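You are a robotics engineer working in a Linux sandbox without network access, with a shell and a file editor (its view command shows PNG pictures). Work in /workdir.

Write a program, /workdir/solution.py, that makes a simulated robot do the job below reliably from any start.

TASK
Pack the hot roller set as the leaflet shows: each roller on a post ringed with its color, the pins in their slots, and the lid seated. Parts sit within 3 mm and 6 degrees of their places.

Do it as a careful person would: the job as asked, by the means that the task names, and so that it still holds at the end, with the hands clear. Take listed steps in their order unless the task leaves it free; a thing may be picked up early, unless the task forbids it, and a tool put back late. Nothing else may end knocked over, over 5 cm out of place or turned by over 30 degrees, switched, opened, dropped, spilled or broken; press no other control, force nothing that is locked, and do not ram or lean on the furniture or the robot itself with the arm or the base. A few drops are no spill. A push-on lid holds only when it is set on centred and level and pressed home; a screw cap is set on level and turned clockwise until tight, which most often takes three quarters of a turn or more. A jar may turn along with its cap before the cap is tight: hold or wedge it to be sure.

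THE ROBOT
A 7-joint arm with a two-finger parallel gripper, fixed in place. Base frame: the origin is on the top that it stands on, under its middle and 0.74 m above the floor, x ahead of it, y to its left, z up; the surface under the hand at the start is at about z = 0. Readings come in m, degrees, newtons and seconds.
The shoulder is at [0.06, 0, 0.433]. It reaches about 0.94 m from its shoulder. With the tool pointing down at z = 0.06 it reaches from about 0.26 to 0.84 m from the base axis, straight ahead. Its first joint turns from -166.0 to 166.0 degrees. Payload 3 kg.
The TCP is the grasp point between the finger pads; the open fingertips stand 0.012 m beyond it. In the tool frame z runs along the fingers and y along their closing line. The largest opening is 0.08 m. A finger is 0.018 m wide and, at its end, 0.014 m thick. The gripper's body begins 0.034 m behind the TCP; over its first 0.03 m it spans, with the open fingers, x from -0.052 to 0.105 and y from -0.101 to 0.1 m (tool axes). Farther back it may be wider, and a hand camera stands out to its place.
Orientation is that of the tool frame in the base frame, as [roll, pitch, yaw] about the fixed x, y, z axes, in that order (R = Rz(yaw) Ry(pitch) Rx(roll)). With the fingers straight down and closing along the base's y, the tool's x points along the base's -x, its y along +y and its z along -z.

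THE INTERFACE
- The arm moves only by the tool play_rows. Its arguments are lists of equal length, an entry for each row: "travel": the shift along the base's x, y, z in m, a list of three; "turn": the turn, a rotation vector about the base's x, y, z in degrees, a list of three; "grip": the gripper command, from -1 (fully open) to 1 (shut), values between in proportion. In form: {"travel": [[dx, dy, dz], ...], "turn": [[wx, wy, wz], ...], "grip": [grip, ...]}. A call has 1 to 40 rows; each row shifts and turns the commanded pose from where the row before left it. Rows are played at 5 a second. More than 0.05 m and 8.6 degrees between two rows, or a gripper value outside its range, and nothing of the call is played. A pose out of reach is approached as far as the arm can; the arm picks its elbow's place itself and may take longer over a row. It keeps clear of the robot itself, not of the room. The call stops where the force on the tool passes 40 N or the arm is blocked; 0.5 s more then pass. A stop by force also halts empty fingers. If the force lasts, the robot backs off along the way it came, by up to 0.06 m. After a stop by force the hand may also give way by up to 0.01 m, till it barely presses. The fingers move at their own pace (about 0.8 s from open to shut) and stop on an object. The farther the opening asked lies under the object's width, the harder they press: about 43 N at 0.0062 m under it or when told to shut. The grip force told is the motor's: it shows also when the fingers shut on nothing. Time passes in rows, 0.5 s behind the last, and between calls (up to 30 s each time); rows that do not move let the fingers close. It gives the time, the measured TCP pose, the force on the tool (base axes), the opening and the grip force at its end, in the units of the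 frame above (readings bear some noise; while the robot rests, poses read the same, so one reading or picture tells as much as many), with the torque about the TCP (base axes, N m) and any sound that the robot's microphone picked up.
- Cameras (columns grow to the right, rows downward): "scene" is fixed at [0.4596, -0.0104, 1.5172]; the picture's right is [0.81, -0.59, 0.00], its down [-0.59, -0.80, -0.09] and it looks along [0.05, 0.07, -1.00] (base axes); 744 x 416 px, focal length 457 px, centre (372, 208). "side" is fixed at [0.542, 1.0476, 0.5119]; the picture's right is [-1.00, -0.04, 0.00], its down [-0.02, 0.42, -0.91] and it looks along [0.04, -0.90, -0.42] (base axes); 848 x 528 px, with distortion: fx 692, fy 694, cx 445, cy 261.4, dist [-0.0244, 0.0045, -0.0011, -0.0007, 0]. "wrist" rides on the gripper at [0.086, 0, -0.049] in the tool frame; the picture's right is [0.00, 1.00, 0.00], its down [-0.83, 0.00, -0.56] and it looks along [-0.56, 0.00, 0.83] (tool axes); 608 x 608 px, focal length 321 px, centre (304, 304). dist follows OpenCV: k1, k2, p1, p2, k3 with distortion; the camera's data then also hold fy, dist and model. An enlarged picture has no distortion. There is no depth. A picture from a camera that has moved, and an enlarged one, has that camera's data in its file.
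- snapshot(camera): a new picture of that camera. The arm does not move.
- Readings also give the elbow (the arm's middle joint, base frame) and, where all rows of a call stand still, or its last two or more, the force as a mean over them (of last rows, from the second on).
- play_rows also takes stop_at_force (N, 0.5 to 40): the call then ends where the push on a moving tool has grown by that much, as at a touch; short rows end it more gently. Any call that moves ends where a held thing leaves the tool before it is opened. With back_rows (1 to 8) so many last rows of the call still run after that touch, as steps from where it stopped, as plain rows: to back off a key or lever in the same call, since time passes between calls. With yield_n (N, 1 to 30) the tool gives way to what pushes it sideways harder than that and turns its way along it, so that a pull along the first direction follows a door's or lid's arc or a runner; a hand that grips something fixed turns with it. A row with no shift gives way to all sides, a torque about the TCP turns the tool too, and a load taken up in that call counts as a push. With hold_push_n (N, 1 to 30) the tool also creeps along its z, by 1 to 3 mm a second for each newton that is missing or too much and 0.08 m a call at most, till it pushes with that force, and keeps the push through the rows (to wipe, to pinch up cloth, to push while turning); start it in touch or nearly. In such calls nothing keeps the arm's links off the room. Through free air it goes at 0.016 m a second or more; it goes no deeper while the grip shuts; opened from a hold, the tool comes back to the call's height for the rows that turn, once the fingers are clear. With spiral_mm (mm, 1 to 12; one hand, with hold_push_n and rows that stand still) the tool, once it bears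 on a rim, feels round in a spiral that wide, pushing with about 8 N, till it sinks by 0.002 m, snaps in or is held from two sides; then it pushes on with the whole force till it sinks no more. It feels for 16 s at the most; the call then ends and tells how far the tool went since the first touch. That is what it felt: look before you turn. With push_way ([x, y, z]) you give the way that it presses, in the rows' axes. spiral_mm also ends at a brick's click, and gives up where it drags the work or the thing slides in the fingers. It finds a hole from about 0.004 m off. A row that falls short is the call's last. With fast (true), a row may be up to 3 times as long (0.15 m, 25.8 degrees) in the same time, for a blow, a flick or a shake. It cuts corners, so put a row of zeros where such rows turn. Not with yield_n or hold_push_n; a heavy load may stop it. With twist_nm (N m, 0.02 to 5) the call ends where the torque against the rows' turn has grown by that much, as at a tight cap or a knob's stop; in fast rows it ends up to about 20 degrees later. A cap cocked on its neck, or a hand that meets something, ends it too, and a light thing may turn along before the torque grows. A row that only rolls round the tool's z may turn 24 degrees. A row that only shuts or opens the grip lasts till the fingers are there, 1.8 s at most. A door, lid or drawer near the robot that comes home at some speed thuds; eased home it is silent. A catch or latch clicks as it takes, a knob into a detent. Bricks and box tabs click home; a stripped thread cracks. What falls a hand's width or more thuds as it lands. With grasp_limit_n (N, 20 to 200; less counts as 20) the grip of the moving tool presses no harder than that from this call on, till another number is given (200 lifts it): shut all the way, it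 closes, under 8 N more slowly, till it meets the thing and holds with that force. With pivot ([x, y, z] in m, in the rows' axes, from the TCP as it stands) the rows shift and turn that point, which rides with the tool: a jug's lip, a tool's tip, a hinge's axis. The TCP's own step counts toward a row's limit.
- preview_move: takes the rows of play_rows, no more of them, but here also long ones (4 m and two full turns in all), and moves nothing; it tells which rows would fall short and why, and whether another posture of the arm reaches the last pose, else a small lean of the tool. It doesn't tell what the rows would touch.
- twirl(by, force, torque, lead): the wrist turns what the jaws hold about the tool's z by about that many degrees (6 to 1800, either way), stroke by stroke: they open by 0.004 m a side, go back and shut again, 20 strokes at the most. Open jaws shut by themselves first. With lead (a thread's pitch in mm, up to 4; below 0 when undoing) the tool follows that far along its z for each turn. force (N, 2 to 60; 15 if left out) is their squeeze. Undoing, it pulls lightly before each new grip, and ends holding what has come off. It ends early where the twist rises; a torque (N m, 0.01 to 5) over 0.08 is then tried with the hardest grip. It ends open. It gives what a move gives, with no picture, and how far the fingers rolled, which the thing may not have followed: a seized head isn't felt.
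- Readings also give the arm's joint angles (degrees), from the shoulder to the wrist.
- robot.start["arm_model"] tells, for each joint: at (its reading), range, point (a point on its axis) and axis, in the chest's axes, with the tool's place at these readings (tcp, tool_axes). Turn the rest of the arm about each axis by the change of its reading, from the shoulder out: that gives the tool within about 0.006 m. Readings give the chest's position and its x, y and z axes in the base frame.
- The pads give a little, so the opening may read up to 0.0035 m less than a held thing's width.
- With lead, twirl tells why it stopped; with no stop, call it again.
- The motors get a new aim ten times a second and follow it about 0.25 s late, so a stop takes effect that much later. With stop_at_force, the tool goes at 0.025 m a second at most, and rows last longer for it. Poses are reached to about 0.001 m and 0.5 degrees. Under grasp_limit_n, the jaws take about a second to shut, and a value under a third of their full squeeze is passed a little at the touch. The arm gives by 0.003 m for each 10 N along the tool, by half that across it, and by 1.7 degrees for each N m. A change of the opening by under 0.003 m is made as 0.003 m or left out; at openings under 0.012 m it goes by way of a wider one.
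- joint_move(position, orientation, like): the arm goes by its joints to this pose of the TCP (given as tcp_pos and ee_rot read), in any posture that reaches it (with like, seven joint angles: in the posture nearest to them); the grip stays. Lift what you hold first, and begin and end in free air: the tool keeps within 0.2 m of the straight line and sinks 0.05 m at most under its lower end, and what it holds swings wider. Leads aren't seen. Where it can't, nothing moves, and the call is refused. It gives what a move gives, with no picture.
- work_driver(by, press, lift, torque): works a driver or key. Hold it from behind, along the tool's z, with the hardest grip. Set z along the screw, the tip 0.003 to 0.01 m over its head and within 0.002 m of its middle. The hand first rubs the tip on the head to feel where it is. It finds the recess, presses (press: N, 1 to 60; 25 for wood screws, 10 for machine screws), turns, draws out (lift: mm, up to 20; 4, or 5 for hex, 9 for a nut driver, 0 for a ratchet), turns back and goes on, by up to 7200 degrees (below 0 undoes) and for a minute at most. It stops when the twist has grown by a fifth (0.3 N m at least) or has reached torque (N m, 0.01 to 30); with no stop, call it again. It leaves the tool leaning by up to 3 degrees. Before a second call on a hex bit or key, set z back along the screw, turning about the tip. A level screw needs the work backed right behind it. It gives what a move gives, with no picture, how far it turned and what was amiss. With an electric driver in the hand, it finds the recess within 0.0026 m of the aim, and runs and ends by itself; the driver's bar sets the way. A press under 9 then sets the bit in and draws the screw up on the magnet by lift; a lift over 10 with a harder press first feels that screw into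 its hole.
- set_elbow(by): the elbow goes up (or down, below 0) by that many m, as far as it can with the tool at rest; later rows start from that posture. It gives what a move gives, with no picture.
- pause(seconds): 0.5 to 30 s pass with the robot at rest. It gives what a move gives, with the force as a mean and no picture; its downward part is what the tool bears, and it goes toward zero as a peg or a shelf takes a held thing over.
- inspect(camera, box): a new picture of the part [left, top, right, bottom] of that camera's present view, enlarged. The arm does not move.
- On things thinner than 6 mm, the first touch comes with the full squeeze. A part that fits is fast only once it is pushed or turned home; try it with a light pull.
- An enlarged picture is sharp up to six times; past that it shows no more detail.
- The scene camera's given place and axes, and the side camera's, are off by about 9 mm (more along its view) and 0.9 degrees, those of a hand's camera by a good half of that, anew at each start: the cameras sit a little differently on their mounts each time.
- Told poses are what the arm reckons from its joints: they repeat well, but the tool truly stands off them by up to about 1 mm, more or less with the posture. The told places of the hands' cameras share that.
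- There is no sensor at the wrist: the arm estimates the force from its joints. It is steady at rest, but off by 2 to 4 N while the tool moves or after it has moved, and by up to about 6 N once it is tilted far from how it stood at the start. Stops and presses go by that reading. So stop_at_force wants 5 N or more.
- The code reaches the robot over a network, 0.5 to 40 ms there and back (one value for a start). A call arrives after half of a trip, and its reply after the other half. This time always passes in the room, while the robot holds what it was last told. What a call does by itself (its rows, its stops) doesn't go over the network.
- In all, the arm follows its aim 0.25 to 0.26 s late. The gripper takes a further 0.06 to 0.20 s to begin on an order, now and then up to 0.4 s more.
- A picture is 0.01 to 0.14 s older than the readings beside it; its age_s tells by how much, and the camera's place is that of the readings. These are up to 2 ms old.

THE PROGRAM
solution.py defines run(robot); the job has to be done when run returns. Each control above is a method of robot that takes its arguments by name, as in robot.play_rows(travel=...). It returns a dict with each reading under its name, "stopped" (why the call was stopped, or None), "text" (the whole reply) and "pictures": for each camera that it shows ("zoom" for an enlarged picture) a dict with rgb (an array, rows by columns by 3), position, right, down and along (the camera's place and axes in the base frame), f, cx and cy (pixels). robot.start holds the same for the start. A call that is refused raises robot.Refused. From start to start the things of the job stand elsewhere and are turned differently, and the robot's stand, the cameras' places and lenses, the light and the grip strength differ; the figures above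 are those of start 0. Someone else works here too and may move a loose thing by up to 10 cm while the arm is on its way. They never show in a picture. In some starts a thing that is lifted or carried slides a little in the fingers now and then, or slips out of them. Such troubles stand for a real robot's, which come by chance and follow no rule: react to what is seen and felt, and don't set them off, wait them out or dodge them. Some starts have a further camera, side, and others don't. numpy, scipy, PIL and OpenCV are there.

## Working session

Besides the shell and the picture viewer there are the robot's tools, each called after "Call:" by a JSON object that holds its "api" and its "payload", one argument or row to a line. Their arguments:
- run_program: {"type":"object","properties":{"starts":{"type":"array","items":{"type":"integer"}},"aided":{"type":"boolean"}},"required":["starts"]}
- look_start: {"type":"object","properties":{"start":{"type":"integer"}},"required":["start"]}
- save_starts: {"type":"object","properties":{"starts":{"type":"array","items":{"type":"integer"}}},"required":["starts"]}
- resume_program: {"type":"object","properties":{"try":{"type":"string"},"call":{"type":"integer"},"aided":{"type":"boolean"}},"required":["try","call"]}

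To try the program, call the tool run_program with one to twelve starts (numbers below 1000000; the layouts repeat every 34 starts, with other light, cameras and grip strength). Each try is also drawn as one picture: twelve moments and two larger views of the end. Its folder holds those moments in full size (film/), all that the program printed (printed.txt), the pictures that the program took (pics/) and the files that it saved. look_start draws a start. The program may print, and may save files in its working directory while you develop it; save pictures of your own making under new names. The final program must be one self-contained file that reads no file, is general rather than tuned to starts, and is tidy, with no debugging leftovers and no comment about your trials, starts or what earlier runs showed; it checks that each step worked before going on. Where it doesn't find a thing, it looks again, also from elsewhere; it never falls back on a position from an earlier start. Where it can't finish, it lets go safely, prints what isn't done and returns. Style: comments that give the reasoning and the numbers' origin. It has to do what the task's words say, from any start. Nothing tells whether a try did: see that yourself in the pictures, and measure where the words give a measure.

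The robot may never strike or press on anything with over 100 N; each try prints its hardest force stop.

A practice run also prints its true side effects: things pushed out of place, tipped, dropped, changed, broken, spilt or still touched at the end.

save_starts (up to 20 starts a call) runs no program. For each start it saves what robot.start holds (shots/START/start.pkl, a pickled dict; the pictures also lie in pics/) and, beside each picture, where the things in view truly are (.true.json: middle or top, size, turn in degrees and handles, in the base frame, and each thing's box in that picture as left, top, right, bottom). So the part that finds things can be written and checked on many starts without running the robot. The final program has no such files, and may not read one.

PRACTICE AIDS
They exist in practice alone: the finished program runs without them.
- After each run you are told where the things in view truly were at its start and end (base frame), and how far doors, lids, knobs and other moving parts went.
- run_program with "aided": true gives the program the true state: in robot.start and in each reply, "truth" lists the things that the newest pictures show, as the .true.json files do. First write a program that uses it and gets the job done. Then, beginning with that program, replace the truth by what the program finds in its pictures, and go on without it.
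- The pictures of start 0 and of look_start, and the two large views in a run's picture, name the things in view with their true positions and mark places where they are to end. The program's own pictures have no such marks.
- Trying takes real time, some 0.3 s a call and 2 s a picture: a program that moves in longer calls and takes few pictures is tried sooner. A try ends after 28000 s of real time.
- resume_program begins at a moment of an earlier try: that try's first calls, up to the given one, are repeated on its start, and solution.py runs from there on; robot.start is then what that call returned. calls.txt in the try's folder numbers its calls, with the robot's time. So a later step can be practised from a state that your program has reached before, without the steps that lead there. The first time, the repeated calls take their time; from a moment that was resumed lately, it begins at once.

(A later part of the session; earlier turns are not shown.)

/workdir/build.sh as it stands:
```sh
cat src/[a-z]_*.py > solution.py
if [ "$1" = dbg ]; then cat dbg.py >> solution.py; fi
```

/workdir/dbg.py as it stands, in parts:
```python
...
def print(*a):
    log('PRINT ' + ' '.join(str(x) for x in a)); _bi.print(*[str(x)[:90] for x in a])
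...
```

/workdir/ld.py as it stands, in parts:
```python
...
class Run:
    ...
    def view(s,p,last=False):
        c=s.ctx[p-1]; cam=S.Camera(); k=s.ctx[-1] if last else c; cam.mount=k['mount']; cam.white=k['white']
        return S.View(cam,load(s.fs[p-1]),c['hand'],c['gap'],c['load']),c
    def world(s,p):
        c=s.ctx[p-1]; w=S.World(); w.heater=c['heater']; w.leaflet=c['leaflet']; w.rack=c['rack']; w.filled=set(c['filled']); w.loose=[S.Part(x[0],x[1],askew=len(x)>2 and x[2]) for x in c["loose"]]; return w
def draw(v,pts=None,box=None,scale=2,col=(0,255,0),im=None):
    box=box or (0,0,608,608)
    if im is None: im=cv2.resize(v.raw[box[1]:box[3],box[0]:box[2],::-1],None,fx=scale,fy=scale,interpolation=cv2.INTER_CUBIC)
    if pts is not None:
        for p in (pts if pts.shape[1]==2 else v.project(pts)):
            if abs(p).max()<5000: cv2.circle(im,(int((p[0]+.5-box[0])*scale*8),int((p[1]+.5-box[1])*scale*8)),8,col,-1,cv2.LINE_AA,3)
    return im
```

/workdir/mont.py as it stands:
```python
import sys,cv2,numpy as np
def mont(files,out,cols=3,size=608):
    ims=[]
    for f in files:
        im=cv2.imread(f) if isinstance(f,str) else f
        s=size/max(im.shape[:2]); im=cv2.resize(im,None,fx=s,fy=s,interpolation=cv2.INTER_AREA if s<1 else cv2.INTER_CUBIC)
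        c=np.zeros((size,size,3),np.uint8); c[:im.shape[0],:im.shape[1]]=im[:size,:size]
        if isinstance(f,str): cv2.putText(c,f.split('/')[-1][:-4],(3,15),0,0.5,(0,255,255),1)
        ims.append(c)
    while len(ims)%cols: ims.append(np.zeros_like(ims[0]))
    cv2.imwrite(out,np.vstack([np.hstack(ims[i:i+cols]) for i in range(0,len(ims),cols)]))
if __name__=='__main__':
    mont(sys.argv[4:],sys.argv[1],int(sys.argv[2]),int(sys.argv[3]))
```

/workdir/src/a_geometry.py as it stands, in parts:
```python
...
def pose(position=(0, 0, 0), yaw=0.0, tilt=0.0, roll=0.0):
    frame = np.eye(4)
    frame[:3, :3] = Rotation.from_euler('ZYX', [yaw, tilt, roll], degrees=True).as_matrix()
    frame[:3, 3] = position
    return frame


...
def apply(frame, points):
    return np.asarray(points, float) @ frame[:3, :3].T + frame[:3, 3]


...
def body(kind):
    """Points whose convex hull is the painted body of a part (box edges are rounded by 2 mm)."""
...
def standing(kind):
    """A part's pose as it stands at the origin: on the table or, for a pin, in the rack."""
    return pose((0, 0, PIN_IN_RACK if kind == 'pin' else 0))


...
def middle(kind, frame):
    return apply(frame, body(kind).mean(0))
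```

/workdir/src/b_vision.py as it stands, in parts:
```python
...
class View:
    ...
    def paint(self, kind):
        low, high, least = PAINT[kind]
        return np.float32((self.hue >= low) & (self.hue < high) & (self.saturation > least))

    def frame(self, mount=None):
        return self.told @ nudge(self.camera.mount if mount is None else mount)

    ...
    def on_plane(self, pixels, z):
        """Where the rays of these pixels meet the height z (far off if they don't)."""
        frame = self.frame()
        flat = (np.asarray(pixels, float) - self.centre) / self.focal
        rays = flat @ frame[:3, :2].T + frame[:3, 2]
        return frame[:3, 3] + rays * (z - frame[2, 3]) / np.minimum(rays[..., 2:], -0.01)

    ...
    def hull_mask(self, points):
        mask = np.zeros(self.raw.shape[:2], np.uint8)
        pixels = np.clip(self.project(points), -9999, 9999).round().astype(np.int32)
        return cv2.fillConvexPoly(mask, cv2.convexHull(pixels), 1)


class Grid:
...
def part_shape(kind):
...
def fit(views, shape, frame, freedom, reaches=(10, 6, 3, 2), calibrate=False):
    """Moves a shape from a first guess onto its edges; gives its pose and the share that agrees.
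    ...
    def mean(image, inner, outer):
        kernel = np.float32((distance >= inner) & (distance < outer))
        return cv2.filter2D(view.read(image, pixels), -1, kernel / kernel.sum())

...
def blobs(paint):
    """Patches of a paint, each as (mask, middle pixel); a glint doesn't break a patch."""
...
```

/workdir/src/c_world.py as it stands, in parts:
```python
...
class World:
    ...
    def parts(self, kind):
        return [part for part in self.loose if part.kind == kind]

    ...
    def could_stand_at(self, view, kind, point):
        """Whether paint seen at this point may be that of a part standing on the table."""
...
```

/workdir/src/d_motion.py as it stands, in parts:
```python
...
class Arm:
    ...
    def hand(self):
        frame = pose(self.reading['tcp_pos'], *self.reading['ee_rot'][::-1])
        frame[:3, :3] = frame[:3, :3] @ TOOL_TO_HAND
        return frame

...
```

Call:
{"api": "run_program", "payload": {
  "starts": [35,38,39,44,45,58],
  "aided": true
}}

```text
start 35: the program ran to its end; ended at 531 s after 403 calls; force stops 1, the hardest at 40 N; side effects: none; picture: runs/011_start35/film.png
truly, at the start (base frame, m): roller heater middle [0.173, 0.376, 0.046], turned -16.0 degrees; jumbo roller middle [0.216, -0.134, 0.031], turned 1.0 degrees; jumbo roller middle [0.407, 0.306, 0.031], turned -171.0 degrees; jumbo roller middle [0.288, 0.002, 0.031], turned 146.0 degrees; jumbo roller middle [0.433, -0.062, 0.031], turned 144.0 degrees; large roller middle [0.19, 0.107, 0.031], turned 39.0 degrees; large roller middle [0.35, 0.09, 0.031], turned -168.0 degrees; large roller middle [0.434, 0.388, 0.031], turned 4.0 degrees; small roller middle [0.302, 0.143, 0.031], turned -113.0 degrees; small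 roller middle [0.376, 0.16, 0.031], turned -26.0 degrees; roller pin middle [0.279, 0.545, 0.035], turned -75.0 degrees; roller pin middle [0.308, 0.553, 0.035], turned -75.0 degrees; roller pin middle [0.337, 0.561, 0.035], turned -75.0 degrees; roller pin middle [0.363, 0.568, 0.035], turned -75.0 degrees; roller pin middle [0.392, 0.576, 0.035], turned -75.0 degrees; roller lid middle [0.333, 0.721, 0.051], turned -171.0 degrees
truly, at the end (base frame, m): roller heater middle [0.173, 0.376, 0.046], turned -16.0 degrees; jumbo roller middle [0.13, 0.421, 0.077], turned 135.0 degrees; jumbo roller middle [0.181, 0.406, 0.077], turned -112.0 degrees; jumbo roller middle [0.235, 0.391, 0.077], turned -155.0 degrees; jumbo roller middle [0.077, 0.437, 0.077], turned -112.0 degrees; large roller middle [0.099, 0.36, 0.077], turned -142.0 degrees; large roller middle [0.144, 0.347, 0.077], turned 177.0 degrees; large roller middle [0.054, 0.373, 0.077], turned 138.0 degrees; small roller middle [0.226, 0.324, 0.077], turned -24.0 degrees; small roller middle [0.186, 0.335, 0.077], turned 63.0 degrees; roller pin middle [0.275, 0.322, 0.08], turned -16.0 degrees; roller pin middle [0.268, 0.299, 0.08], turned -16.0 degrees; roller pin middle [0.282, 0.343, 0.08], turned -16.0 degrees; roller pin middle [0.294, 0.389, 0.08], turned -16.0 degrees; roller pin middle [0.288, 0.366, 0.08], turned -16.0 degrees; roller lid middle [0.172, 0.375, 0.09], turned -16.0 degrees
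Done: all rollers and pins are packed and the lid is seated.

start 38: the program ran to its end; ended at 480 s after 383 calls; force stops 0; side effects: none; picture: runs/011_start38/film.png
truly, at the start (base frame, m): roller heater middle [0.461, 0.064, 0.046], turned -132.0 degrees; jumbo roller middle [0.037, -0.18, 0.031], turned -43.0 degrees; jumbo roller middle [0.192, -0.188, 0.031], turned -65.0 degrees; jumbo roller middle [0.11, -0.267, 0.031], turned 111.0 degrees; jumbo roller middle [0.282, -0.271, 0.031], turned 177.0 degrees; large roller middle [0.575, -0.088, 0.031], turned -20.0 degrees; large roller middle [0.347, 0.222, 0.031], turned 165.0 degrees; large roller middle [0.263, -0.089, 0.031], turned -148.0 degrees; small roller middle [0.342, -0.315, 0.031], turned 57.0 degrees; small roller middle [0.621, -0.039, 0.031], turned -24.0 degrees; roller pin middle [0.59, 0.231, 0.035], turned -120.0 degrees; roller pin middle [0.616, 0.216, 0.035], turned -120.0 degrees; roller pin middle [0.643, 0.201, 0.035], turned -120.0 degrees; roller pin middle [0.666, 0.188, 0.035], turned -120.0 degrees; roller pin middle [0.692, 0.173, 0.035], turned -120.0 degrees; roller lid middle [0.786, 0.345, 0.051], turned -81.0 degrees
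truly, at the end (base frame, m): roller heater middle [0.46, 0.064, 0.046], turned -132.0 degrees; jumbo roller middle [0.558, 0.125, 0.077], turned 65.0 degrees; jumbo roller middle [0.447, 0.002, 0.077], turned -17.0 degrees; jumbo roller middle [0.485, 0.043, 0.077], turned -172.0 degrees; jumbo roller middle [0.52, 0.084, 0.077], turned -120.0 degrees; large roller middle [0.448, 0.103, 0.077], turned 44.0 degrees; large roller middle [0.51, 0.172, 0.077], turned -177.0 degrees; large roller middle [0.479, 0.138, 0.077], turned -85.0 degrees; small roller middle [0.418, 0.07, 0.077], turned 119.0 degrees; small roller middle [0.391, 0.04, 0.077], turned -23.0 degrees; roller pin middle [0.387, -0.021, 0.08], turned -132.0 degrees; roller pin middle [0.402, -0.035, 0.08], turned -132.0 degrees; roller pin middle [0.42, -0.051, 0.08], turned -132.0 degrees; roller pin middle [0.351, 0.011, 0.08], turned -132.0 degrees; roller pin middle [0.368, -0.005, 0.08], turned -132.0 degrees; roller lid middle [0.46, 0.065, 0.09], turned -132.0 degrees
Setback: the fingers did not get hold of the pin.
Done: all rollers and pins are packed and the lid is seated.

start 39: the program ran to its end; ended at 504 s after 394 calls; force stops 1, the hardest at 40 N; side effects: none; picture: runs/011_start39/film.png
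truly, at the start (base frame, m): roller heater middle [0.451, -0.24, 0.046], turned 178.0 degrees; jumbo roller middle [-0.008, -0.31, 0.031], turned -31.0 degrees; jumbo roller middle [0.106, -0.385, 0.031], turned 7.0 degrees; jumbo roller middle [0.27, -0.386, 0.031], turned 153.0 degrees; jumbo roller middle [0.225, -0.288, 0.031], turned 132.0 degrees; large roller middle [0.373, -0.046, 0.031], turned 144.0 degrees; large roller middle [0.289, -0.102, 0.031], turned -144.0 degrees; large roller middle [0.466, -0.071, 0.031], turned 101.0 degrees; small roller middle [0.086, -0.268, 0.031], turned 8.0 degrees; small roller middle [0.167, -0.211, 0.031], turned -176.0 degrees; roller pin middle [0.673, -0.176, 0.035], turned -158.0 degrees; roller pin middle [0.684, -0.204, 0.035], turned -158.0 degrees; roller pin middle [0.695, -0.232, 0.035], turned -158.0 degrees; roller pin middle [0.705, -0.256, 0.035], turned -158.0 degrees; roller pin middle [0.717, -0.284, 0.035], turned -158.0 degrees; roller lid middle [0.889, -0.155, 0.051], turned 75.0 degrees
truly, at the end (base frame, m): roller heater middle [0.451, -0.24, 0.046], turned 178.0 degrees; jumbo roller middle [0.395, -0.269, 0.077], turned 28.0 degrees; jumbo roller middle [0.56, -0.275, 0.077], turned 65.0 degrees; jumbo roller middle [0.506, -0.273, 0.077], turned -180.0 degrees; jumbo roller middle [0.45, -0.271, 0.077], turned 160.0 degrees; large roller middle [0.566, -0.208, 0.077], turned 157.0 degrees; large roller middle [0.52, -0.207, 0.077], turned -116.0 degrees; large roller middle [0.473, -0.205, 0.077], turned 99.0 degrees; small roller middle [0.388, -0.202, 0.077], turned 37.0 degrees; small roller middle [0.429, -0.204, 0.077], turned -150.0 degrees; roller pin middle [0.337, -0.282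, 0.08], turned 178.0 degrees; roller pin middle [0.338, -0.259, 0.08], turned -1.0 degrees; roller pin middle [0.339, -0.21, 0.08], turned 178.0 degrees; roller pin middle [0.34, -0.189, 0.08], turned 178.0 degrees; roller pin middle [0.338, -0.234, 0.08], turned 178.0 degrees; roller lid middle [0.451, -0.239, 0.09], turned -2.0 degrees
Setback: the fingers did not get hold of the pin.
Setback: the fingers did not get hold of the pin.
Done: all rollers and pins are packed and the lid is seated.

start 44: the program ran to its end; ended at 482 s after 375 calls; force stops 0; side effects: none; picture: runs/011_start44/film.png
truly, at the start (base frame, m): roller heater middle [0.217, 0.521, 0.046], turned 179.0 degrees; jumbo roller middle [0.198, 0.195, 0.031], turned 4.0 degrees; jumbo roller middle [0.313, 0.148, 0.031], turned 95.0 degrees; jumbo roller middle [0.301, 0.278, 0.031], turned -108.0 degrees; jumbo roller middle [0.225, -0.031, 0.031], turned 67.0 degrees; large roller middle [0.056, 0.356, 0.031], turned 13.0 degrees; large roller middle [0.292, 0.207, 0.031], turned 62.0 degrees; large roller middle [0.355, 0.07, 0.031], turned 101.0 degrees; small roller middle [0.385, 0.351, 0.031], turned 87.0 degrees; small roller middle [0.427, -0.025, 0.031], turned -154.0 degrees; roller pin middle [0.11, 0.668, 0.035], turned -82.0 degrees; roller pin middle [0.14, 0.672, 0.035], turned -82.0 degrees; roller pin middle [0.169, 0.676, 0.035], turned -82.0 degrees; roller pin middle [0.196, 0.68, 0.035], turned -82.0 degrees; roller pin middle [0.226, 0.684, 0.035], turned -82.0 degrees; roller lid middle [0.221, 0.836, 0.051], turned -3.0 degrees
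truly, at the end (base frame, m): roller heater middle [0.217, 0.521, 0.046], turned 179.0 degrees; jumbo roller middle [0.271, 0.488, 0.077], turned 78.0 degrees; jumbo roller middle [0.326, 0.487, 0.077], turned 80.0 degrees; jumbo roller middle [0.217, 0.488, 0.077], turned -50.0 degrees; jumbo roller middle [0.161, 0.489, 0.077], turned -173.0 degrees; large roller middle [0.331, 0.554, 0.077], turned -63.0 degrees; large roller middle [0.284, 0.554, 0.077], turned 61.0 degrees; large roller middle [0.237, 0.555, 0.077], turned 102.0 degrees; small roller middle [0.152, 0.556, 0.077], turned 176.0 degrees; small roller middle [0.194, 0.556, 0.077], turned -18.0 degrees; roller pin middle [0.103, 0.475, 0.08], turned 179.0 degrees; roller pin middle [0.104, 0.547, 0.08], turned -1.0 degrees; roller pin middle [0.104, 0.569, 0.08], turned -1.0 degrees; roller pin middle [0.104, 0.521, 0.08], turned -1.0 degrees; roller pin middle [0.103, 0.497, 0.08], turned -1.0 degrees; roller lid middle [0.216, 0.521, 0.09], turned -1.0 degrees
Done: all rollers and pins are packed and the lid is seated.

start 45: the program ran to its end; ended at 426 s after 324 calls; force stops 0; side effects: none; picture: runs/011_start45/film.png
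truly, at the start (base frame, m): roller heater middle [0.178, -0.348, 0.046], turned -162.0 degrees; jumbo roller middle [0.285, -0.784, 0.031], turned 73.0 degrees; jumbo roller middle [0.392, -0.65, 0.031], turned -79.0 degrees; jumbo roller middle [0.502, -0.661, 0.031], turned -131.0 degrees; jumbo roller middle [0.176, -0.652, 0.031], turned 176.0 degrees; large roller middle [0.171, -0.514, 0.031], turned 130.0 degrees; large roller middle [0.292, -0.524, 0.031], turned -97.0 degrees; large roller middle [0.454, -0.366, 0.031], turned 127.0 degrees; small roller middle [0.451, -0.46, 0.031], turned -41.0 degrees; small roller middle [0.349, -0.529, 0.031], turned -38.0 degrees; roller pin middle [0.168, -0.13, 0.035], turned -92.0 degrees; roller pin middle [0.198, -0.131, 0.035], turned -92.0 degrees; roller pin middle [0.228, -0.131, 0.035], turned -92.0 degrees; roller pin middle [0.255, -0.132, 0.035], turned -92.0 degrees; roller pin middle [0.285, -0.133, 0.035], turned -92.0 degrees; roller lid middle [0.38, 0.111, 0.051], turned -49.0 degrees
truly, at the end (base frame, m): roller heater middle [0.178, -0.348, 0.046], turned -162.0 degrees; jumbo roller middle [0.241, -0.362, 0.077], turned 90.0 degrees; jumbo roller middle [0.293, -0.344, 0.077], turned -61.0 degrees; jumbo roller middle [0.136, -0.395, 0.077], turned -174.0 degrees; jumbo roller middle [0.188, -0.377, 0.077], turned -130.0 degrees; large roller middle [0.231, -0.294, 0.077], turned 131.0 degrees; large roller middle [0.187, -0.308, 0.077], turned -19.0 degrees; large roller middle [0.276, -0.279, 0.077], turned -154.0 degrees; small roller middle [0.144, -0.322, 0.077], turned -25.0 degrees; small roller middle [0.105, -0.334, 0.077], turned -4.0 degrees; roller pin middle [0.161,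 -0.131, 0.035], turned -98.0 degrees; roller pin middle [0.195, -0.136, 0.035], turned -98.0 degrees; roller pin middle [0.22, -0.14, 0.035], turned -98.0 degrees; roller pin middle [0.254, -0.145, 0.035], turned -98.0 degrees; roller pin middle [0.283, -0.148, 0.035], turned -95.0 degrees; roller lid middle [0.38, 0.111, 0.051], turned -49.0 degrees
Setback: the jumbo roller slipped out of the fingers.
Not done; still to be packed: 5 x pin, 1 x lid.

start 58: the program ran to its end; ended at 452 s after 351 calls; force stops 0; side effects: none; picture: runs/011_start58/film.png
truly, at the start (base frame, m): roller heater middle [0.402, -0.003, 0.046], turned -121.0 degrees; jumbo roller middle [0.752, -0.316, 0.031], turned -66.0 degrees; jumbo roller middle [0.749, -0.165, 0.031], turned -60.0 degrees; jumbo roller middle [0.817, -0.276, 0.031], turned 158.0 degrees; jumbo roller middle [0.588, -0.172, 0.031], turned -115.0 degrees; large roller middle [0.683, -0.032, 0.031], turned -130.0 degrees; large roller middle [0.615, -0.081, 0.031], turned 116.0 degrees; large roller middle [0.502, -0.143, 0.031], turned 60.0 degrees; small roller middle [0.837, -0.166, 0.031], turned -175.0 degrees; small roller middle [0.563, -0.336, 0.031], turned -158.0 degrees; roller pin middle [0.215, 0.058, 0.035], turned -17.0 degrees; roller pin middle [0.224, 0.087, 0.035], turned -17.0 degrees; roller pin middle [0.233, 0.115, 0.035], turned -17.0 degrees; roller pin middle [0.241, 0.141, 0.035], turned -17.0 degrees; roller pin middle [0.25, 0.169, 0.035], turned -17.0 degrees; roller lid middle [0.311, 0.427, 0.051], turned 32.0 degrees
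truly, at the end (base frame, m): roller heater middle [0.402, -0.003, 0.046], turned -121.0 degrees; jumbo roller middle [0.429, -0.02, 0.077], turned -52.0 degrees; jumbo roller middle [0.485, 0.075, 0.077], turned -15.0 degrees; jumbo roller middle [0.457, 0.028, 0.077], turned -172.0 degrees; jumbo roller middle [0.4, -0.067, 0.077], turned -100.0 degrees; large roller middle [0.405, 0.073, 0.077], turned -56.0 degrees; large roller middle [0.382, 0.032, 0.077], turned 177.0 degrees; large roller middle [0.43, 0.113, 0.077], turned 75.0 degrees; small roller middle [0.338, -0.041, 0.077], turned 92.0 degrees; small roller middle [0.359, -0.005, 0.077], turned -113.0 degrees; roller pin middle [0.364, -0.112, 0.08], turned 59.0 degrees; roller pin middle [0.384, -0.125, 0.08], turned 59.0 degrees; roller pin middle [0.343, -0.1, 0.08], turned 59.0 degrees; roller pin middle [0.301, -0.075, 0.08], turned 59.0 degrees; roller pin middle [0.322, -0.087, 0.08], turned 59.0 degrees; roller lid middle [0.402, -0.002, 0.09], turned 59.0 degrees
Done: all rollers and pins are packed and the lid is seated.
```

```bash
cd /workdir && N=22 W=170 python3 rep.py 011
```

```text
== runs/011_start35 DONE previews failed 2 cpu 40 sim 531
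   pin m6.8 z0.062 [0. 0.] w0.006 s0.0035 pick r0.64 [44.  0.] place r0.45 [105.   0.] drop 0.000 seat 13
   [253] play_rows stopped=stopped in row 1: the force on the tool passed its limit at 40 N (the  []
   pin m1.2 z0.062 [90.  0.] w0.023 s0.0080 pick r0.61 [-54.   0.] place r0.36 [19.  0.] drop 0.000 seat 9
   true in hand [-0.8  0.9  0.4] tilt 4 gap 0.0224
[299 p48 t405] move short 23.2 guarded True F [2.1, 1.0, 1.4] STOP
   true in hand [-1.4  0.5  0.8] tilt 5 gap 0.0224
   pin m4.6 z0.062 [0. 0.] w0.006 s0.0080 pick r0.62 [48.  0.] place r0.41 [107.   0.] drop 0.014 seat 11
[330 p53 t438] seek pin missing 1 near None
[351 p58 t464] locate pin near [0.285 0.556 0.04 ] share 0.99 -> [0.271 0.543 0.058] axis [-0.08 -0.01  1.  ] ERR(0.1 -1.2 -0.1 yaw0.8 tilt 4)
[351 p58 t464] adopt [0.271 0.543 0.058] [0. 0. 1.] filled 13
   pin m4.7 z0.062 [0. 0.] w0.006 s0.0080 pick r0.58 [37.  0.] place r0.38 [108.   0.] drop 0.014 seat 10
[374 p62 t493] seated 4 False
== runs/011_start38 DONE previews failed 0 cpu 38 sim 480
[37 p11 t38] seek pin missing 2 near None
   small m16.0 z0.050 [0. 0.] w0.026 s0.0080 pick r0.42 [18.  0.] place r0.36 [22.  0.] drop 0.000 seat 7
[229 p42 t308] seek pin missing 1 near [0.635 0.205 0.004]
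   pin m7.6 z0.062 [0. 0.] w0.006 s0.0035 pick r0.63 [39.  0.] place r0.31 [49.  0.] drop 0.000 seat 10
[240 p44 t318] move short 11.9 guarded True F [0.4, -0.3, 4.0] STOP
[241 p44 t320] PRINT Setback: the fingers did not get hold of the pin.
   pin m5.2 z0.062 [0. 0.] w0.006 s0.0080 pick r0.65 [43.  0.] place r0.31 [49.  0.] drop 0.014 seat 10
[279 p50 t364] move short 7.2 guarded True F [1.9, -1.8, 0.4] STOP
[286 p51 t371] move short 8.0 guarded True F [-0.6, -1.4, 1.6] STOP
   pin m3.1 z0.065 [0. 0.] w0.006 s0.0080 pick r0.61 [41.  0.] place r0.36 [57.  0.] drop 0.014 seat 13
[357 p63 t448] seated 0 False
[357 p63 t448] seated 5 False
[357 p63 t448] seated 7 False
== runs/011_start39 DONE previews failed 0 cpu 39 sim 504
[38 p11 t41] seek pin missing 1 near None
   pin m7.8 z0.062 [0. 0.] w0.006 s0.0035 pick r0.69 [40.  0.] place r0.34 [31.  0.] drop 0.000 seat 9
   [248] play_rows stopped=stopped in row 3: the force on the tool passed its limit at 40 N (the  []
   pin m-2.8 z0.062 [0. 0.] w0.006 s0.0035 pick r0.65 [40.  0.] place r0.38 [41.  0.] drop 0.014 seat 12
[298 p53 t389] move short 11.7 guarded True F [0.3, -0.4, 2.3] STOP
[299 p53 t392] PRINT Setback: the fingers did not get hold of the pin.
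   pin m-8.6 z0.062 [ 0. 20.] w0.006 s0.0035 pick r0.65 [37. 20.] place r0.38 [41. 20.] drop 0.014 seat 12
[310 p55 t400] move short 13.9 guarded True F [-0.8, 1.3, 2.8] STOP
[311 p55 t403] PRINT Setback: the fingers did not get hold of the pin.
   pin m-8.1 z0.062 [ 90. -30.] w0.023 s0.0080 pick r0.65 [129. -30.] place r0.38 [-49. -30.] drop 0.003 seat 12
[331 p58 t431] move short 20.6 guarded True F [-0.5, -0.2, 3.0] STOP
   pin m3.3 z0.065 [0. 0.] w0.006 s0.0080 pick r0.63 [37.  0.] place r0.40 [44.  0.] drop 0.014 seat 13
[365 p64 t470] seated 0 False
[365 p64 t470] seated 4 False
== runs/011_start44 DONE previews failed 3 cpu 37 sim 482
[39 p11 t42] seek pin missing 5 near None
   pin m2.9 z0.065 [0. 0.] w0.006 s0.0080 pick r0.70 [21.  0.] place r0.50 [94.  0.] drop 0.014 seat 12
[301 p52 t396] seek pin missing 1 near None
[320 p57 t419] locate pin near [0.108 0.68  0.04 ] share 0.90 -> [0.105 0.666 0.058] axis [-0.   -0.05  1.  ] ERR(0.1 0.4 -0.1 yaw-0.5 tilt 0)
[320 p57 t419] adopt [0.105 0.666 0.058] [0. 0. 1.] filled 13
   pin m3.3 z0.062 [0. 0.] w0.006 s0.0080 pick r0.67 [191.   0.] place r0.47 [94.  0.] drop 0.014 seat 13
[342 p61 t444] seated 8 False
[342 p61 t444] seated 9 False share 0.00 off [0. 0. 0.] [0. 0. 0.]
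[342 p61 t444] seated 11 False share 0.00 off [0. 0. 0.] [0. 0. 0.]
[342 p61 t444] seated 12 False share 0.00 off [0. 0. 0.] [0. 0. 0.]
[342 p61 t444] seated 13 False share 0.00 off [ 0. -0.  0.] [0. 0. 0.]
   lid m6.9 z0.100 [ 90. -30.] w0.068 s0.0080 pick r0.85 [ 10. -30.] place r0.54 [ 16. -30.] drop 0.000 seat 14
[359 p64 t464] heater False share 0.47 moved 0.2 ERR(-0.3 -0.4 0.0 yaw0.2 tilt 0)
   true in hand [0.6 0.1 0.6] tilt 30 gap 0.0700
[365 p66 t470] heater False share 0.53 moved 0.4 ERR(-0.4 -0.5 0.0 yaw0.1 tilt 0)
== runs/011_start45 FAIL previews failed 0 cpu 42 sim 426
   jumbo m15.8 z0.050 [0. 0.] w0.040 s0.0080 pick r0.66 [20.  0.] place r0.40 [44.  0.] drop 0.000 seat 2
   [92] play_rows stopped=stopped in row 6: the held thing left the tool; the commanded pose is  []
[94 p18 t126] PRINT Setback: the jumbo roller slipped out of the fingers.
[94 p18 t126] seek jumbo missing 1 near [ 0.18  -0.553  0.186]
[109 p23 t142] heater True share 0.72 moved 6.8 ERR(-2.6 7.1 0.0 yaw0.2 tilt 0)
[109 p23 t142] locate jumbo near [ 0.187 -0.75   0.04 ] share 0.94 -> [ 0.191 -0.774  0.02 ] axis [-0.09  1.   -0.  ] ERR(-1.1 0.2 -0.2 tilt 90)
[109 p23 t142] adopt [ 0.191 -0.774  0.02 ]* [-0.09  1.    0.  ] filled 2
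[111 p23 t142] plan jumbo* m-0.4 z0.058 [90. 65.] w0.040 s0.0120 pick r0.76 [ -5. -25.] place r0.39 [45. 65.] drop 0.021 seat 2
[123 p25 t169] heater True share 0.97 moved 6.7 ERR(0.1 1.0 0.0 yaw-0.0 tilt 0)
[252 p45 t334] plan pin m-2.2 z0.062 [ 0. 20.] w0.006 s0.0080 pick r0.26 [-66.  20.] place r0.28 [-60.  20.] drop 0.000 seat None
[260 p46 t351] move short 14.9 guarded True F [-2.6, -2.5, -0.4] STOP
   pin m-11.1 z0.062 [90. 30.] w0.023 s0.0080 pick r0.21 [35. 30.] place r0.36 [18. 30.] drop 0.000 seat 10
[274 p49 t371] seek pin missing 1 near [ 0.216 -0.139  0.058]
   pin m-7.9 z0.062 [90. 30.] w0.023 s0.0080 pick r0.21 [34. 30.] place r0.36 [18. 30.] drop 0.000 seat 10
[283 p51 t381] seek pin missing 1 near [ 0.216 -0.141  0.058]
   pin m-7.4 z0.062 [90. 30.] w0.023 s0.0080 pick r0.21 [33. 30.] place r0.36 [18. 30.] drop 0.000 seat 10
[291 p53 t389] seek pin missing 1 near [ 0.216 -0.141  0.058]
   pin m-7.8 z0.062 [90. 30.] w0.023 s0.0080 pick r0.21 [35. 30.] place r0.36 [18. 30.] drop 0.000 seat 10
[299 p55 t397] seek pin missing 1 near [ 0.216 -0.14   0.058]
   pin m-7.6 z0.062 [90. 30.] w0.023 s0.0080 pick r0.21 [34. 30.] place r0.36 [18. 30.] drop 0.000 seat 10
[307 p57 t406] seek pin missing 1 near [ 0.216 -0.141  0.058]
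   pin m-6.9 z0.062 [90. 30.] w0.023 s0.0080 pick r0.21 [32. 30.] place r0.36 [18. 30.] drop 0.000 seat 10
[315 p59 t414] seek pin missing 1 near [ 0.216 -0.14   0.058]
   pin m-7.4 z0.062 [90. 30.] w0.023 s0.0080 pick r0.21 [33. 30.] place r0.36 [18. 30.] drop 0.000 seat 10
[324 p61 t426] PRINT Not done; still to be packed: 5 x pin, 1 x lid.
== runs/011_start58 DONE previews failed 0 cpu 38 sim 452
   pin m-7.3 z0.065 [ 0. 40.] w0.006 s0.0080 pick r0.18 [-44.  40.] place r0.35 [80. 40.] drop 0.014 seat 13
[323 p56 t420] seated 4 False
```

```bash
cd /workdir && grep -A9 -n "s0.0035" runs/011_start35/log.txt | cut -c1-190 | head -24; echo; grep -A7 "s0.0035" runs/011_start39/log.txt | cut -c1-190 | head -32; echo; sed -n '/\[23[0-9] /,/\[29[0-9] /p' runs/011_start38/log.txt | cut -c1-170 | head -30; sed -n 246,256p runs/011_start35/calls.txt | cut -c1-100
```

```text
65:[237 p39 t330] plan pin m6.8 z0.062 [0. 0.] w0.006 s0.0035 pick r0.64 [44.  0.] place r0.45 [105.   0.] drop 0.000 seat 13
66-[242 p40 t335] approach True ERR(-1.1 -1.6 0.0 yaw1.4 tilt 3)
67-[245 p40 t340] grip gap 0.0053
68-   true in hand [ 1.  -0.7  0.2] tilt 2 gap 0.0053
69-[250 p41 t346] heater True share 0.97 moved 0.2 ERR(-0.2 -1.7 0.0 yaw-0.0 tilt 0)
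70-   [253] play_rows stopped=stopped in row 1: the force on the tool passed its limit at 40 N (the  []
71-[255 p42 t353] heater True share 0.96 moved 0.3 ERR(-0.4 -1.8 0.0 yaw-0.0 tilt 0)
72-[255 p42 t353] seated 13 True share 1.00 off [-0.4 -3.   0. ] [1. 0. 0.]
73-[257 p42 t353] plan pin m4.6 z0.062 [0. 0.] w0.006 s0.0080 pick r0.66 [44.  0.] place r0.43 [106.   0.] drop 0.014 seat 12
74-[262 p43 t359] approach True ERR(2.1 -1.1 0.0 yaw-2.3 tilt 5)

[234 p43 t309] plan pin m7.8 z0.062 [0. 0.] w0.006 s0.0035 pick r0.69 [40.  0.] place r0.34 [31.  0.] drop 0.000 seat 9
[238 p44 t314] approach True ERR(-0.6 1.3 0.0 yaw-0.3 tilt 3)
[241 p44 t319] grip gap 0.0051
   true in hand [-0.2 -0.1 -0.6] tilt 1 gap 0.0051
[246 p45 t326] heater True share 0.75 moved 1.2 ERR(1.0 0.7 -0.0 yaw-0.1 tilt 0)
   [248] play_rows stopped=stopped in row 3: the force on the tool passed its limit at 40 N (the  []
[248 p45 t330] move short 1.7 guarded True F [-0.5, -0.6, 0.9] STOP
[252 p46 t333] heater True share 0.69 moved 0.2 ERR(1.0 0.5 -0.0 yaw-0.2 tilt 0)
--
[292 p52 t380] plan pin m-2.8 z0.062 [0. 0.] w0.006 s0.0035 pick r0.65 [40.  0.] place r0.38 [41.  0.] drop 0.014 seat 12
[296 p53 t385] approach True ERR(-0.4 1.1 0.0 yaw1.2 tilt 2)
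[298 p53 t389] move short 11.7 guarded True F [0.3, -0.4, 2.3] STOP
[299 p53 t392] PRINT Setback: the fingers did not get hold of the pin.
[299 p53 t392] seek pin missing 0 near [ 0.68  -0.193  0.058]
[304 p54 t393] plan pin m-8.6 z0.062 [ 0. 20.] w0.006 s0.0035 pick r0.65 [37. 20.] place r0.38 [41. 20.] drop 0.014 seat 12
[308 p55 t397] approach True ERR(-1.0 0.9 0.0 yaw0.0 tilt 2)
[310 p55 t400] move short 13.9 guarded True F [-0.8, 1.3, 2.8] STOP
[311 p55 t403] PRINT Setback: the fingers did not get hold of the pin.
[311 p55 t403] seek pin missing 0 near [ 0.679 -0.193  0.058]
[316 p56 t405] plan pin m-8.1 z0.062 [ 90. -30.] w0.023 s0.0080 pick r0.65 [129. -30.] place r0.38 [-49. -30.] drop 0.003 seat 12
[320 p57 t412] approach True ERR(-0.6 0.9 0.0 yaw-2.5 tilt 2)
[323 p57 t416] grip gap 0.0224

[234 p43 t310] plan pin m7.6 z0.062 [0. 0.] w0.006 s0.0035 pick r0.63 [39.  0.] place r0.31 [49.  0.] drop 0.000 seat 10
[238 p44 t314] approach True ERR(-2.3 0.8 0.0 yaw-0.2 tilt 3)
[240 p44 t318] move short 11.9 guarded True F [0.4, -0.3, 4.0] STOP
[241 p44 t320] PRINT Setback: the fingers did not get hold of the pin.
[241 p44 t320] seek pin missing 0 near [0.664 0.189 0.058]
[246 p45 t322] plan pin m4.6 z0.062 [ 0. 10.] w0.006 s0.0035 pick r0.63 [41. 10.] place r0.29 [46. 10.] drop 0.000 seat 9
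[250 p46 t326] approach True ERR(-2.1 0.6 0.0 yaw-0.5 tilt 3)
[253 p46 t330] grip gap 0.0053
   true in hand [ 0.1 -0.2  1. ] tilt 0 gap 0.0053
[258 p47 t337] heater True share 0.95 moved 0.3 ERR(0.3 0.7 0.0 yaw0.2 tilt 0)
[263 p48 t344] heater True share 0.98 moved 0.3 ERR(0.4 1.0 0.0 yaw0.3 tilt 0)
[263 p48 t344] seated 9 True share 0.98 off [-0.3  2.3  0. ] [-1.1  0.   0. ]
[265 p48 t344] plan pin m5.2 z0.062 [0. 0.] w0.006 s0.0080 pick r0.65 [43.  0.] place r0.31 [49.  0.] drop 0.014 seat 10
[269 p49 t349] approach True ERR(-2.1 -0.2 0.0 yaw0.1 tilt 3)
[272 p49 t354] grip gap 0.0055
   true in hand [ 2.1 -0.3  1.4] tilt 0 gap 0.0055
[277 p50 t361] heater True share 0.89 moved 0.1 ERR(0.4 0.9 0.0 yaw0.3 tilt 0)
[279 p50 t364] move short 7.2 guarded True F [1.9, -1.8, 0.4] STOP
   true in hand [ 1.6 -0.2  1.2] tilt 1 gap 0.0055
[284 p51 t367] heater True share 0.88 moved 0.0 ERR(0.4 0.9 0.0 yaw0.2 tilt 0)
[286 p51 t371] move short 8.0 guarded True F [-0.6, -1.4, 1.6] STOP
   true in hand [1.9 0.6 2.6] tilt 1 gap 0.0055
[291 p52 t374] heater True share 0.88 moved 0.2 ERR(-0.5 1.1 0.0 yaw0.3 tilt 0)
246 342.1 s play_rows
247 343.0 s play_rows
248 343.1 s preview_move
249 346.4 s play_rows
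250 346.4 s snapshot
251 347.4 s play_rows
252 350.8 s play_rows
253 351.6 s play_rows
254 352.9 s play_rows
255 352.9 s snapshot
256 354.0 s preview_move
```

```bash
cd /workdir && sh build.sh && python3 - <<'E'
from ld import *
r=Run('011_start45'); ims=[]
for p in (45,46,47,48,49,50):
    v,c=r.view(p); ims.append(draw(v,scale=1))
mont(ims,'/tmp/m.png',3,520)
E
```

```text
(no output)
```

View /tmp/m.png

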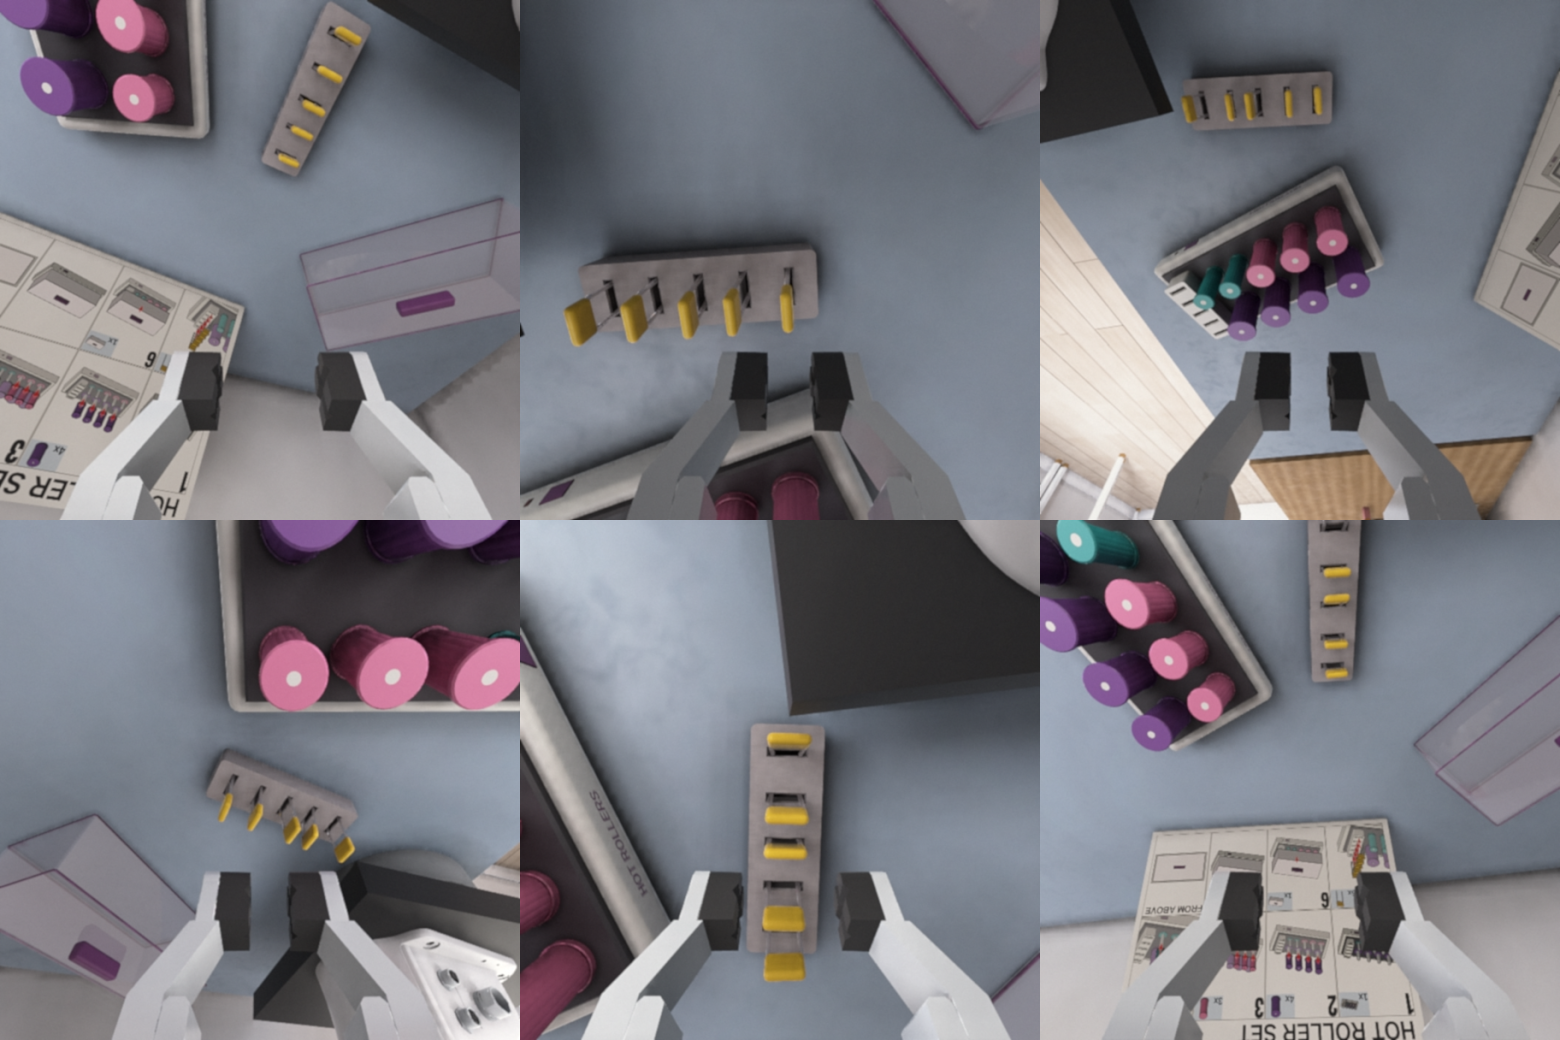

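```bash
cd /workdir && python3 - <<'E'
from ld import *
r=Run('011_start45')
v,c=r.view(49); w=r.world(49)
h=S.middle('pin',S.standing('pin'))[2]
for m,px in S.blobs(v.paint('pin')):
    pt=v.on_plane(px,h)
    def ov(f):
        hull=v.hull_mask(S.apply(f,S.body('pin')))>0; return (hull&m).sum()/(hull|m).sum()
    g=max((S.pose((pt[0],pt[1],0),y)@S.standing('pin') for y in range(0,180,12)),key=ov)
    f,sh=S.fit([v],S.part_shape('pin'),g,S.ON_TABLE,reaches=(5,3,2))
    print(np.round(px),np.round(pt,4),w.could_stand_at(v,'pin',pt),'%.2f %.2f share %.2f'%(ov(g),ov(f),sh),np.round(f[:2,3],4))
print([(np.round(p.frame[:2,3],4)) for p in w.parts('pin')],np.round(v.hand[:3,3],3))
print([(t['centre'],t['tilt']) for t in c['truth'] if 'pin' in t['name']])
r=Run('010_start46')
last=None
for i,c in enumerate(r.ctx):
    p=[t['centre'][:2] for t in c['truth'] if 'pin' in t['name'] and t['centre'][2]<.04]
    if len(p)==5 and (last is None or abs(np.mean(p,0)-last).max()>.002): last=np.mean(p,0); print(i+1,last)
E
grep -n "seat None" runs/010_start46/log.txt
```

```text
[309. 523.] [ 0.2831 -0.1476  0.058 ] True 0.86 0.86 share 0.83 [ 0.2825 -0.148 ]
[308. 466.] [ 0.2547 -0.1448  0.058 ] True 0.90 0.93 share 1.00 [ 0.2543 -0.1447]
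[310. 388.] [ 0.2169 -0.1396  0.058 ] True 0.64 0.64 share 0.48 [ 0.2153 -0.1399]
[312. 346.] [ 0.197  -0.1364  0.058 ] True 0.89 0.92 share 0.69 [ 0.1969 -0.1364]
[315. 256.] [ 0.1563 -0.1303  0.058 ] True 0.80 0.79 share 0.52 [ 0.1565 -0.131 ]
[array([ 0.1561, -0.1299]), array([ 0.1982, -0.1456]), array([ 0.2158, -0.1391]), array([ 0.2539, -0.1456]), array([ 0.2819, -0.147 ])] [ 0.215 -0.14   0.125]
[([0.161, -0.131, 0.035], 7), ([0.195, -0.136, 0.035], 7), ([0.22, -0.14, 0.035], 7), ([0.254, -0.145, 0.035], 3), ([0.283, -0.148, 0.035], 2)]
1 [ 0.2054 -0.1984]
103:[254 p46 t322] plan pin merit 0.2 grip z0.064 [ 0. 10.] w0.006 pick r0.26 t-36 place r0.27 t-27 drop 0.000 seat None
```

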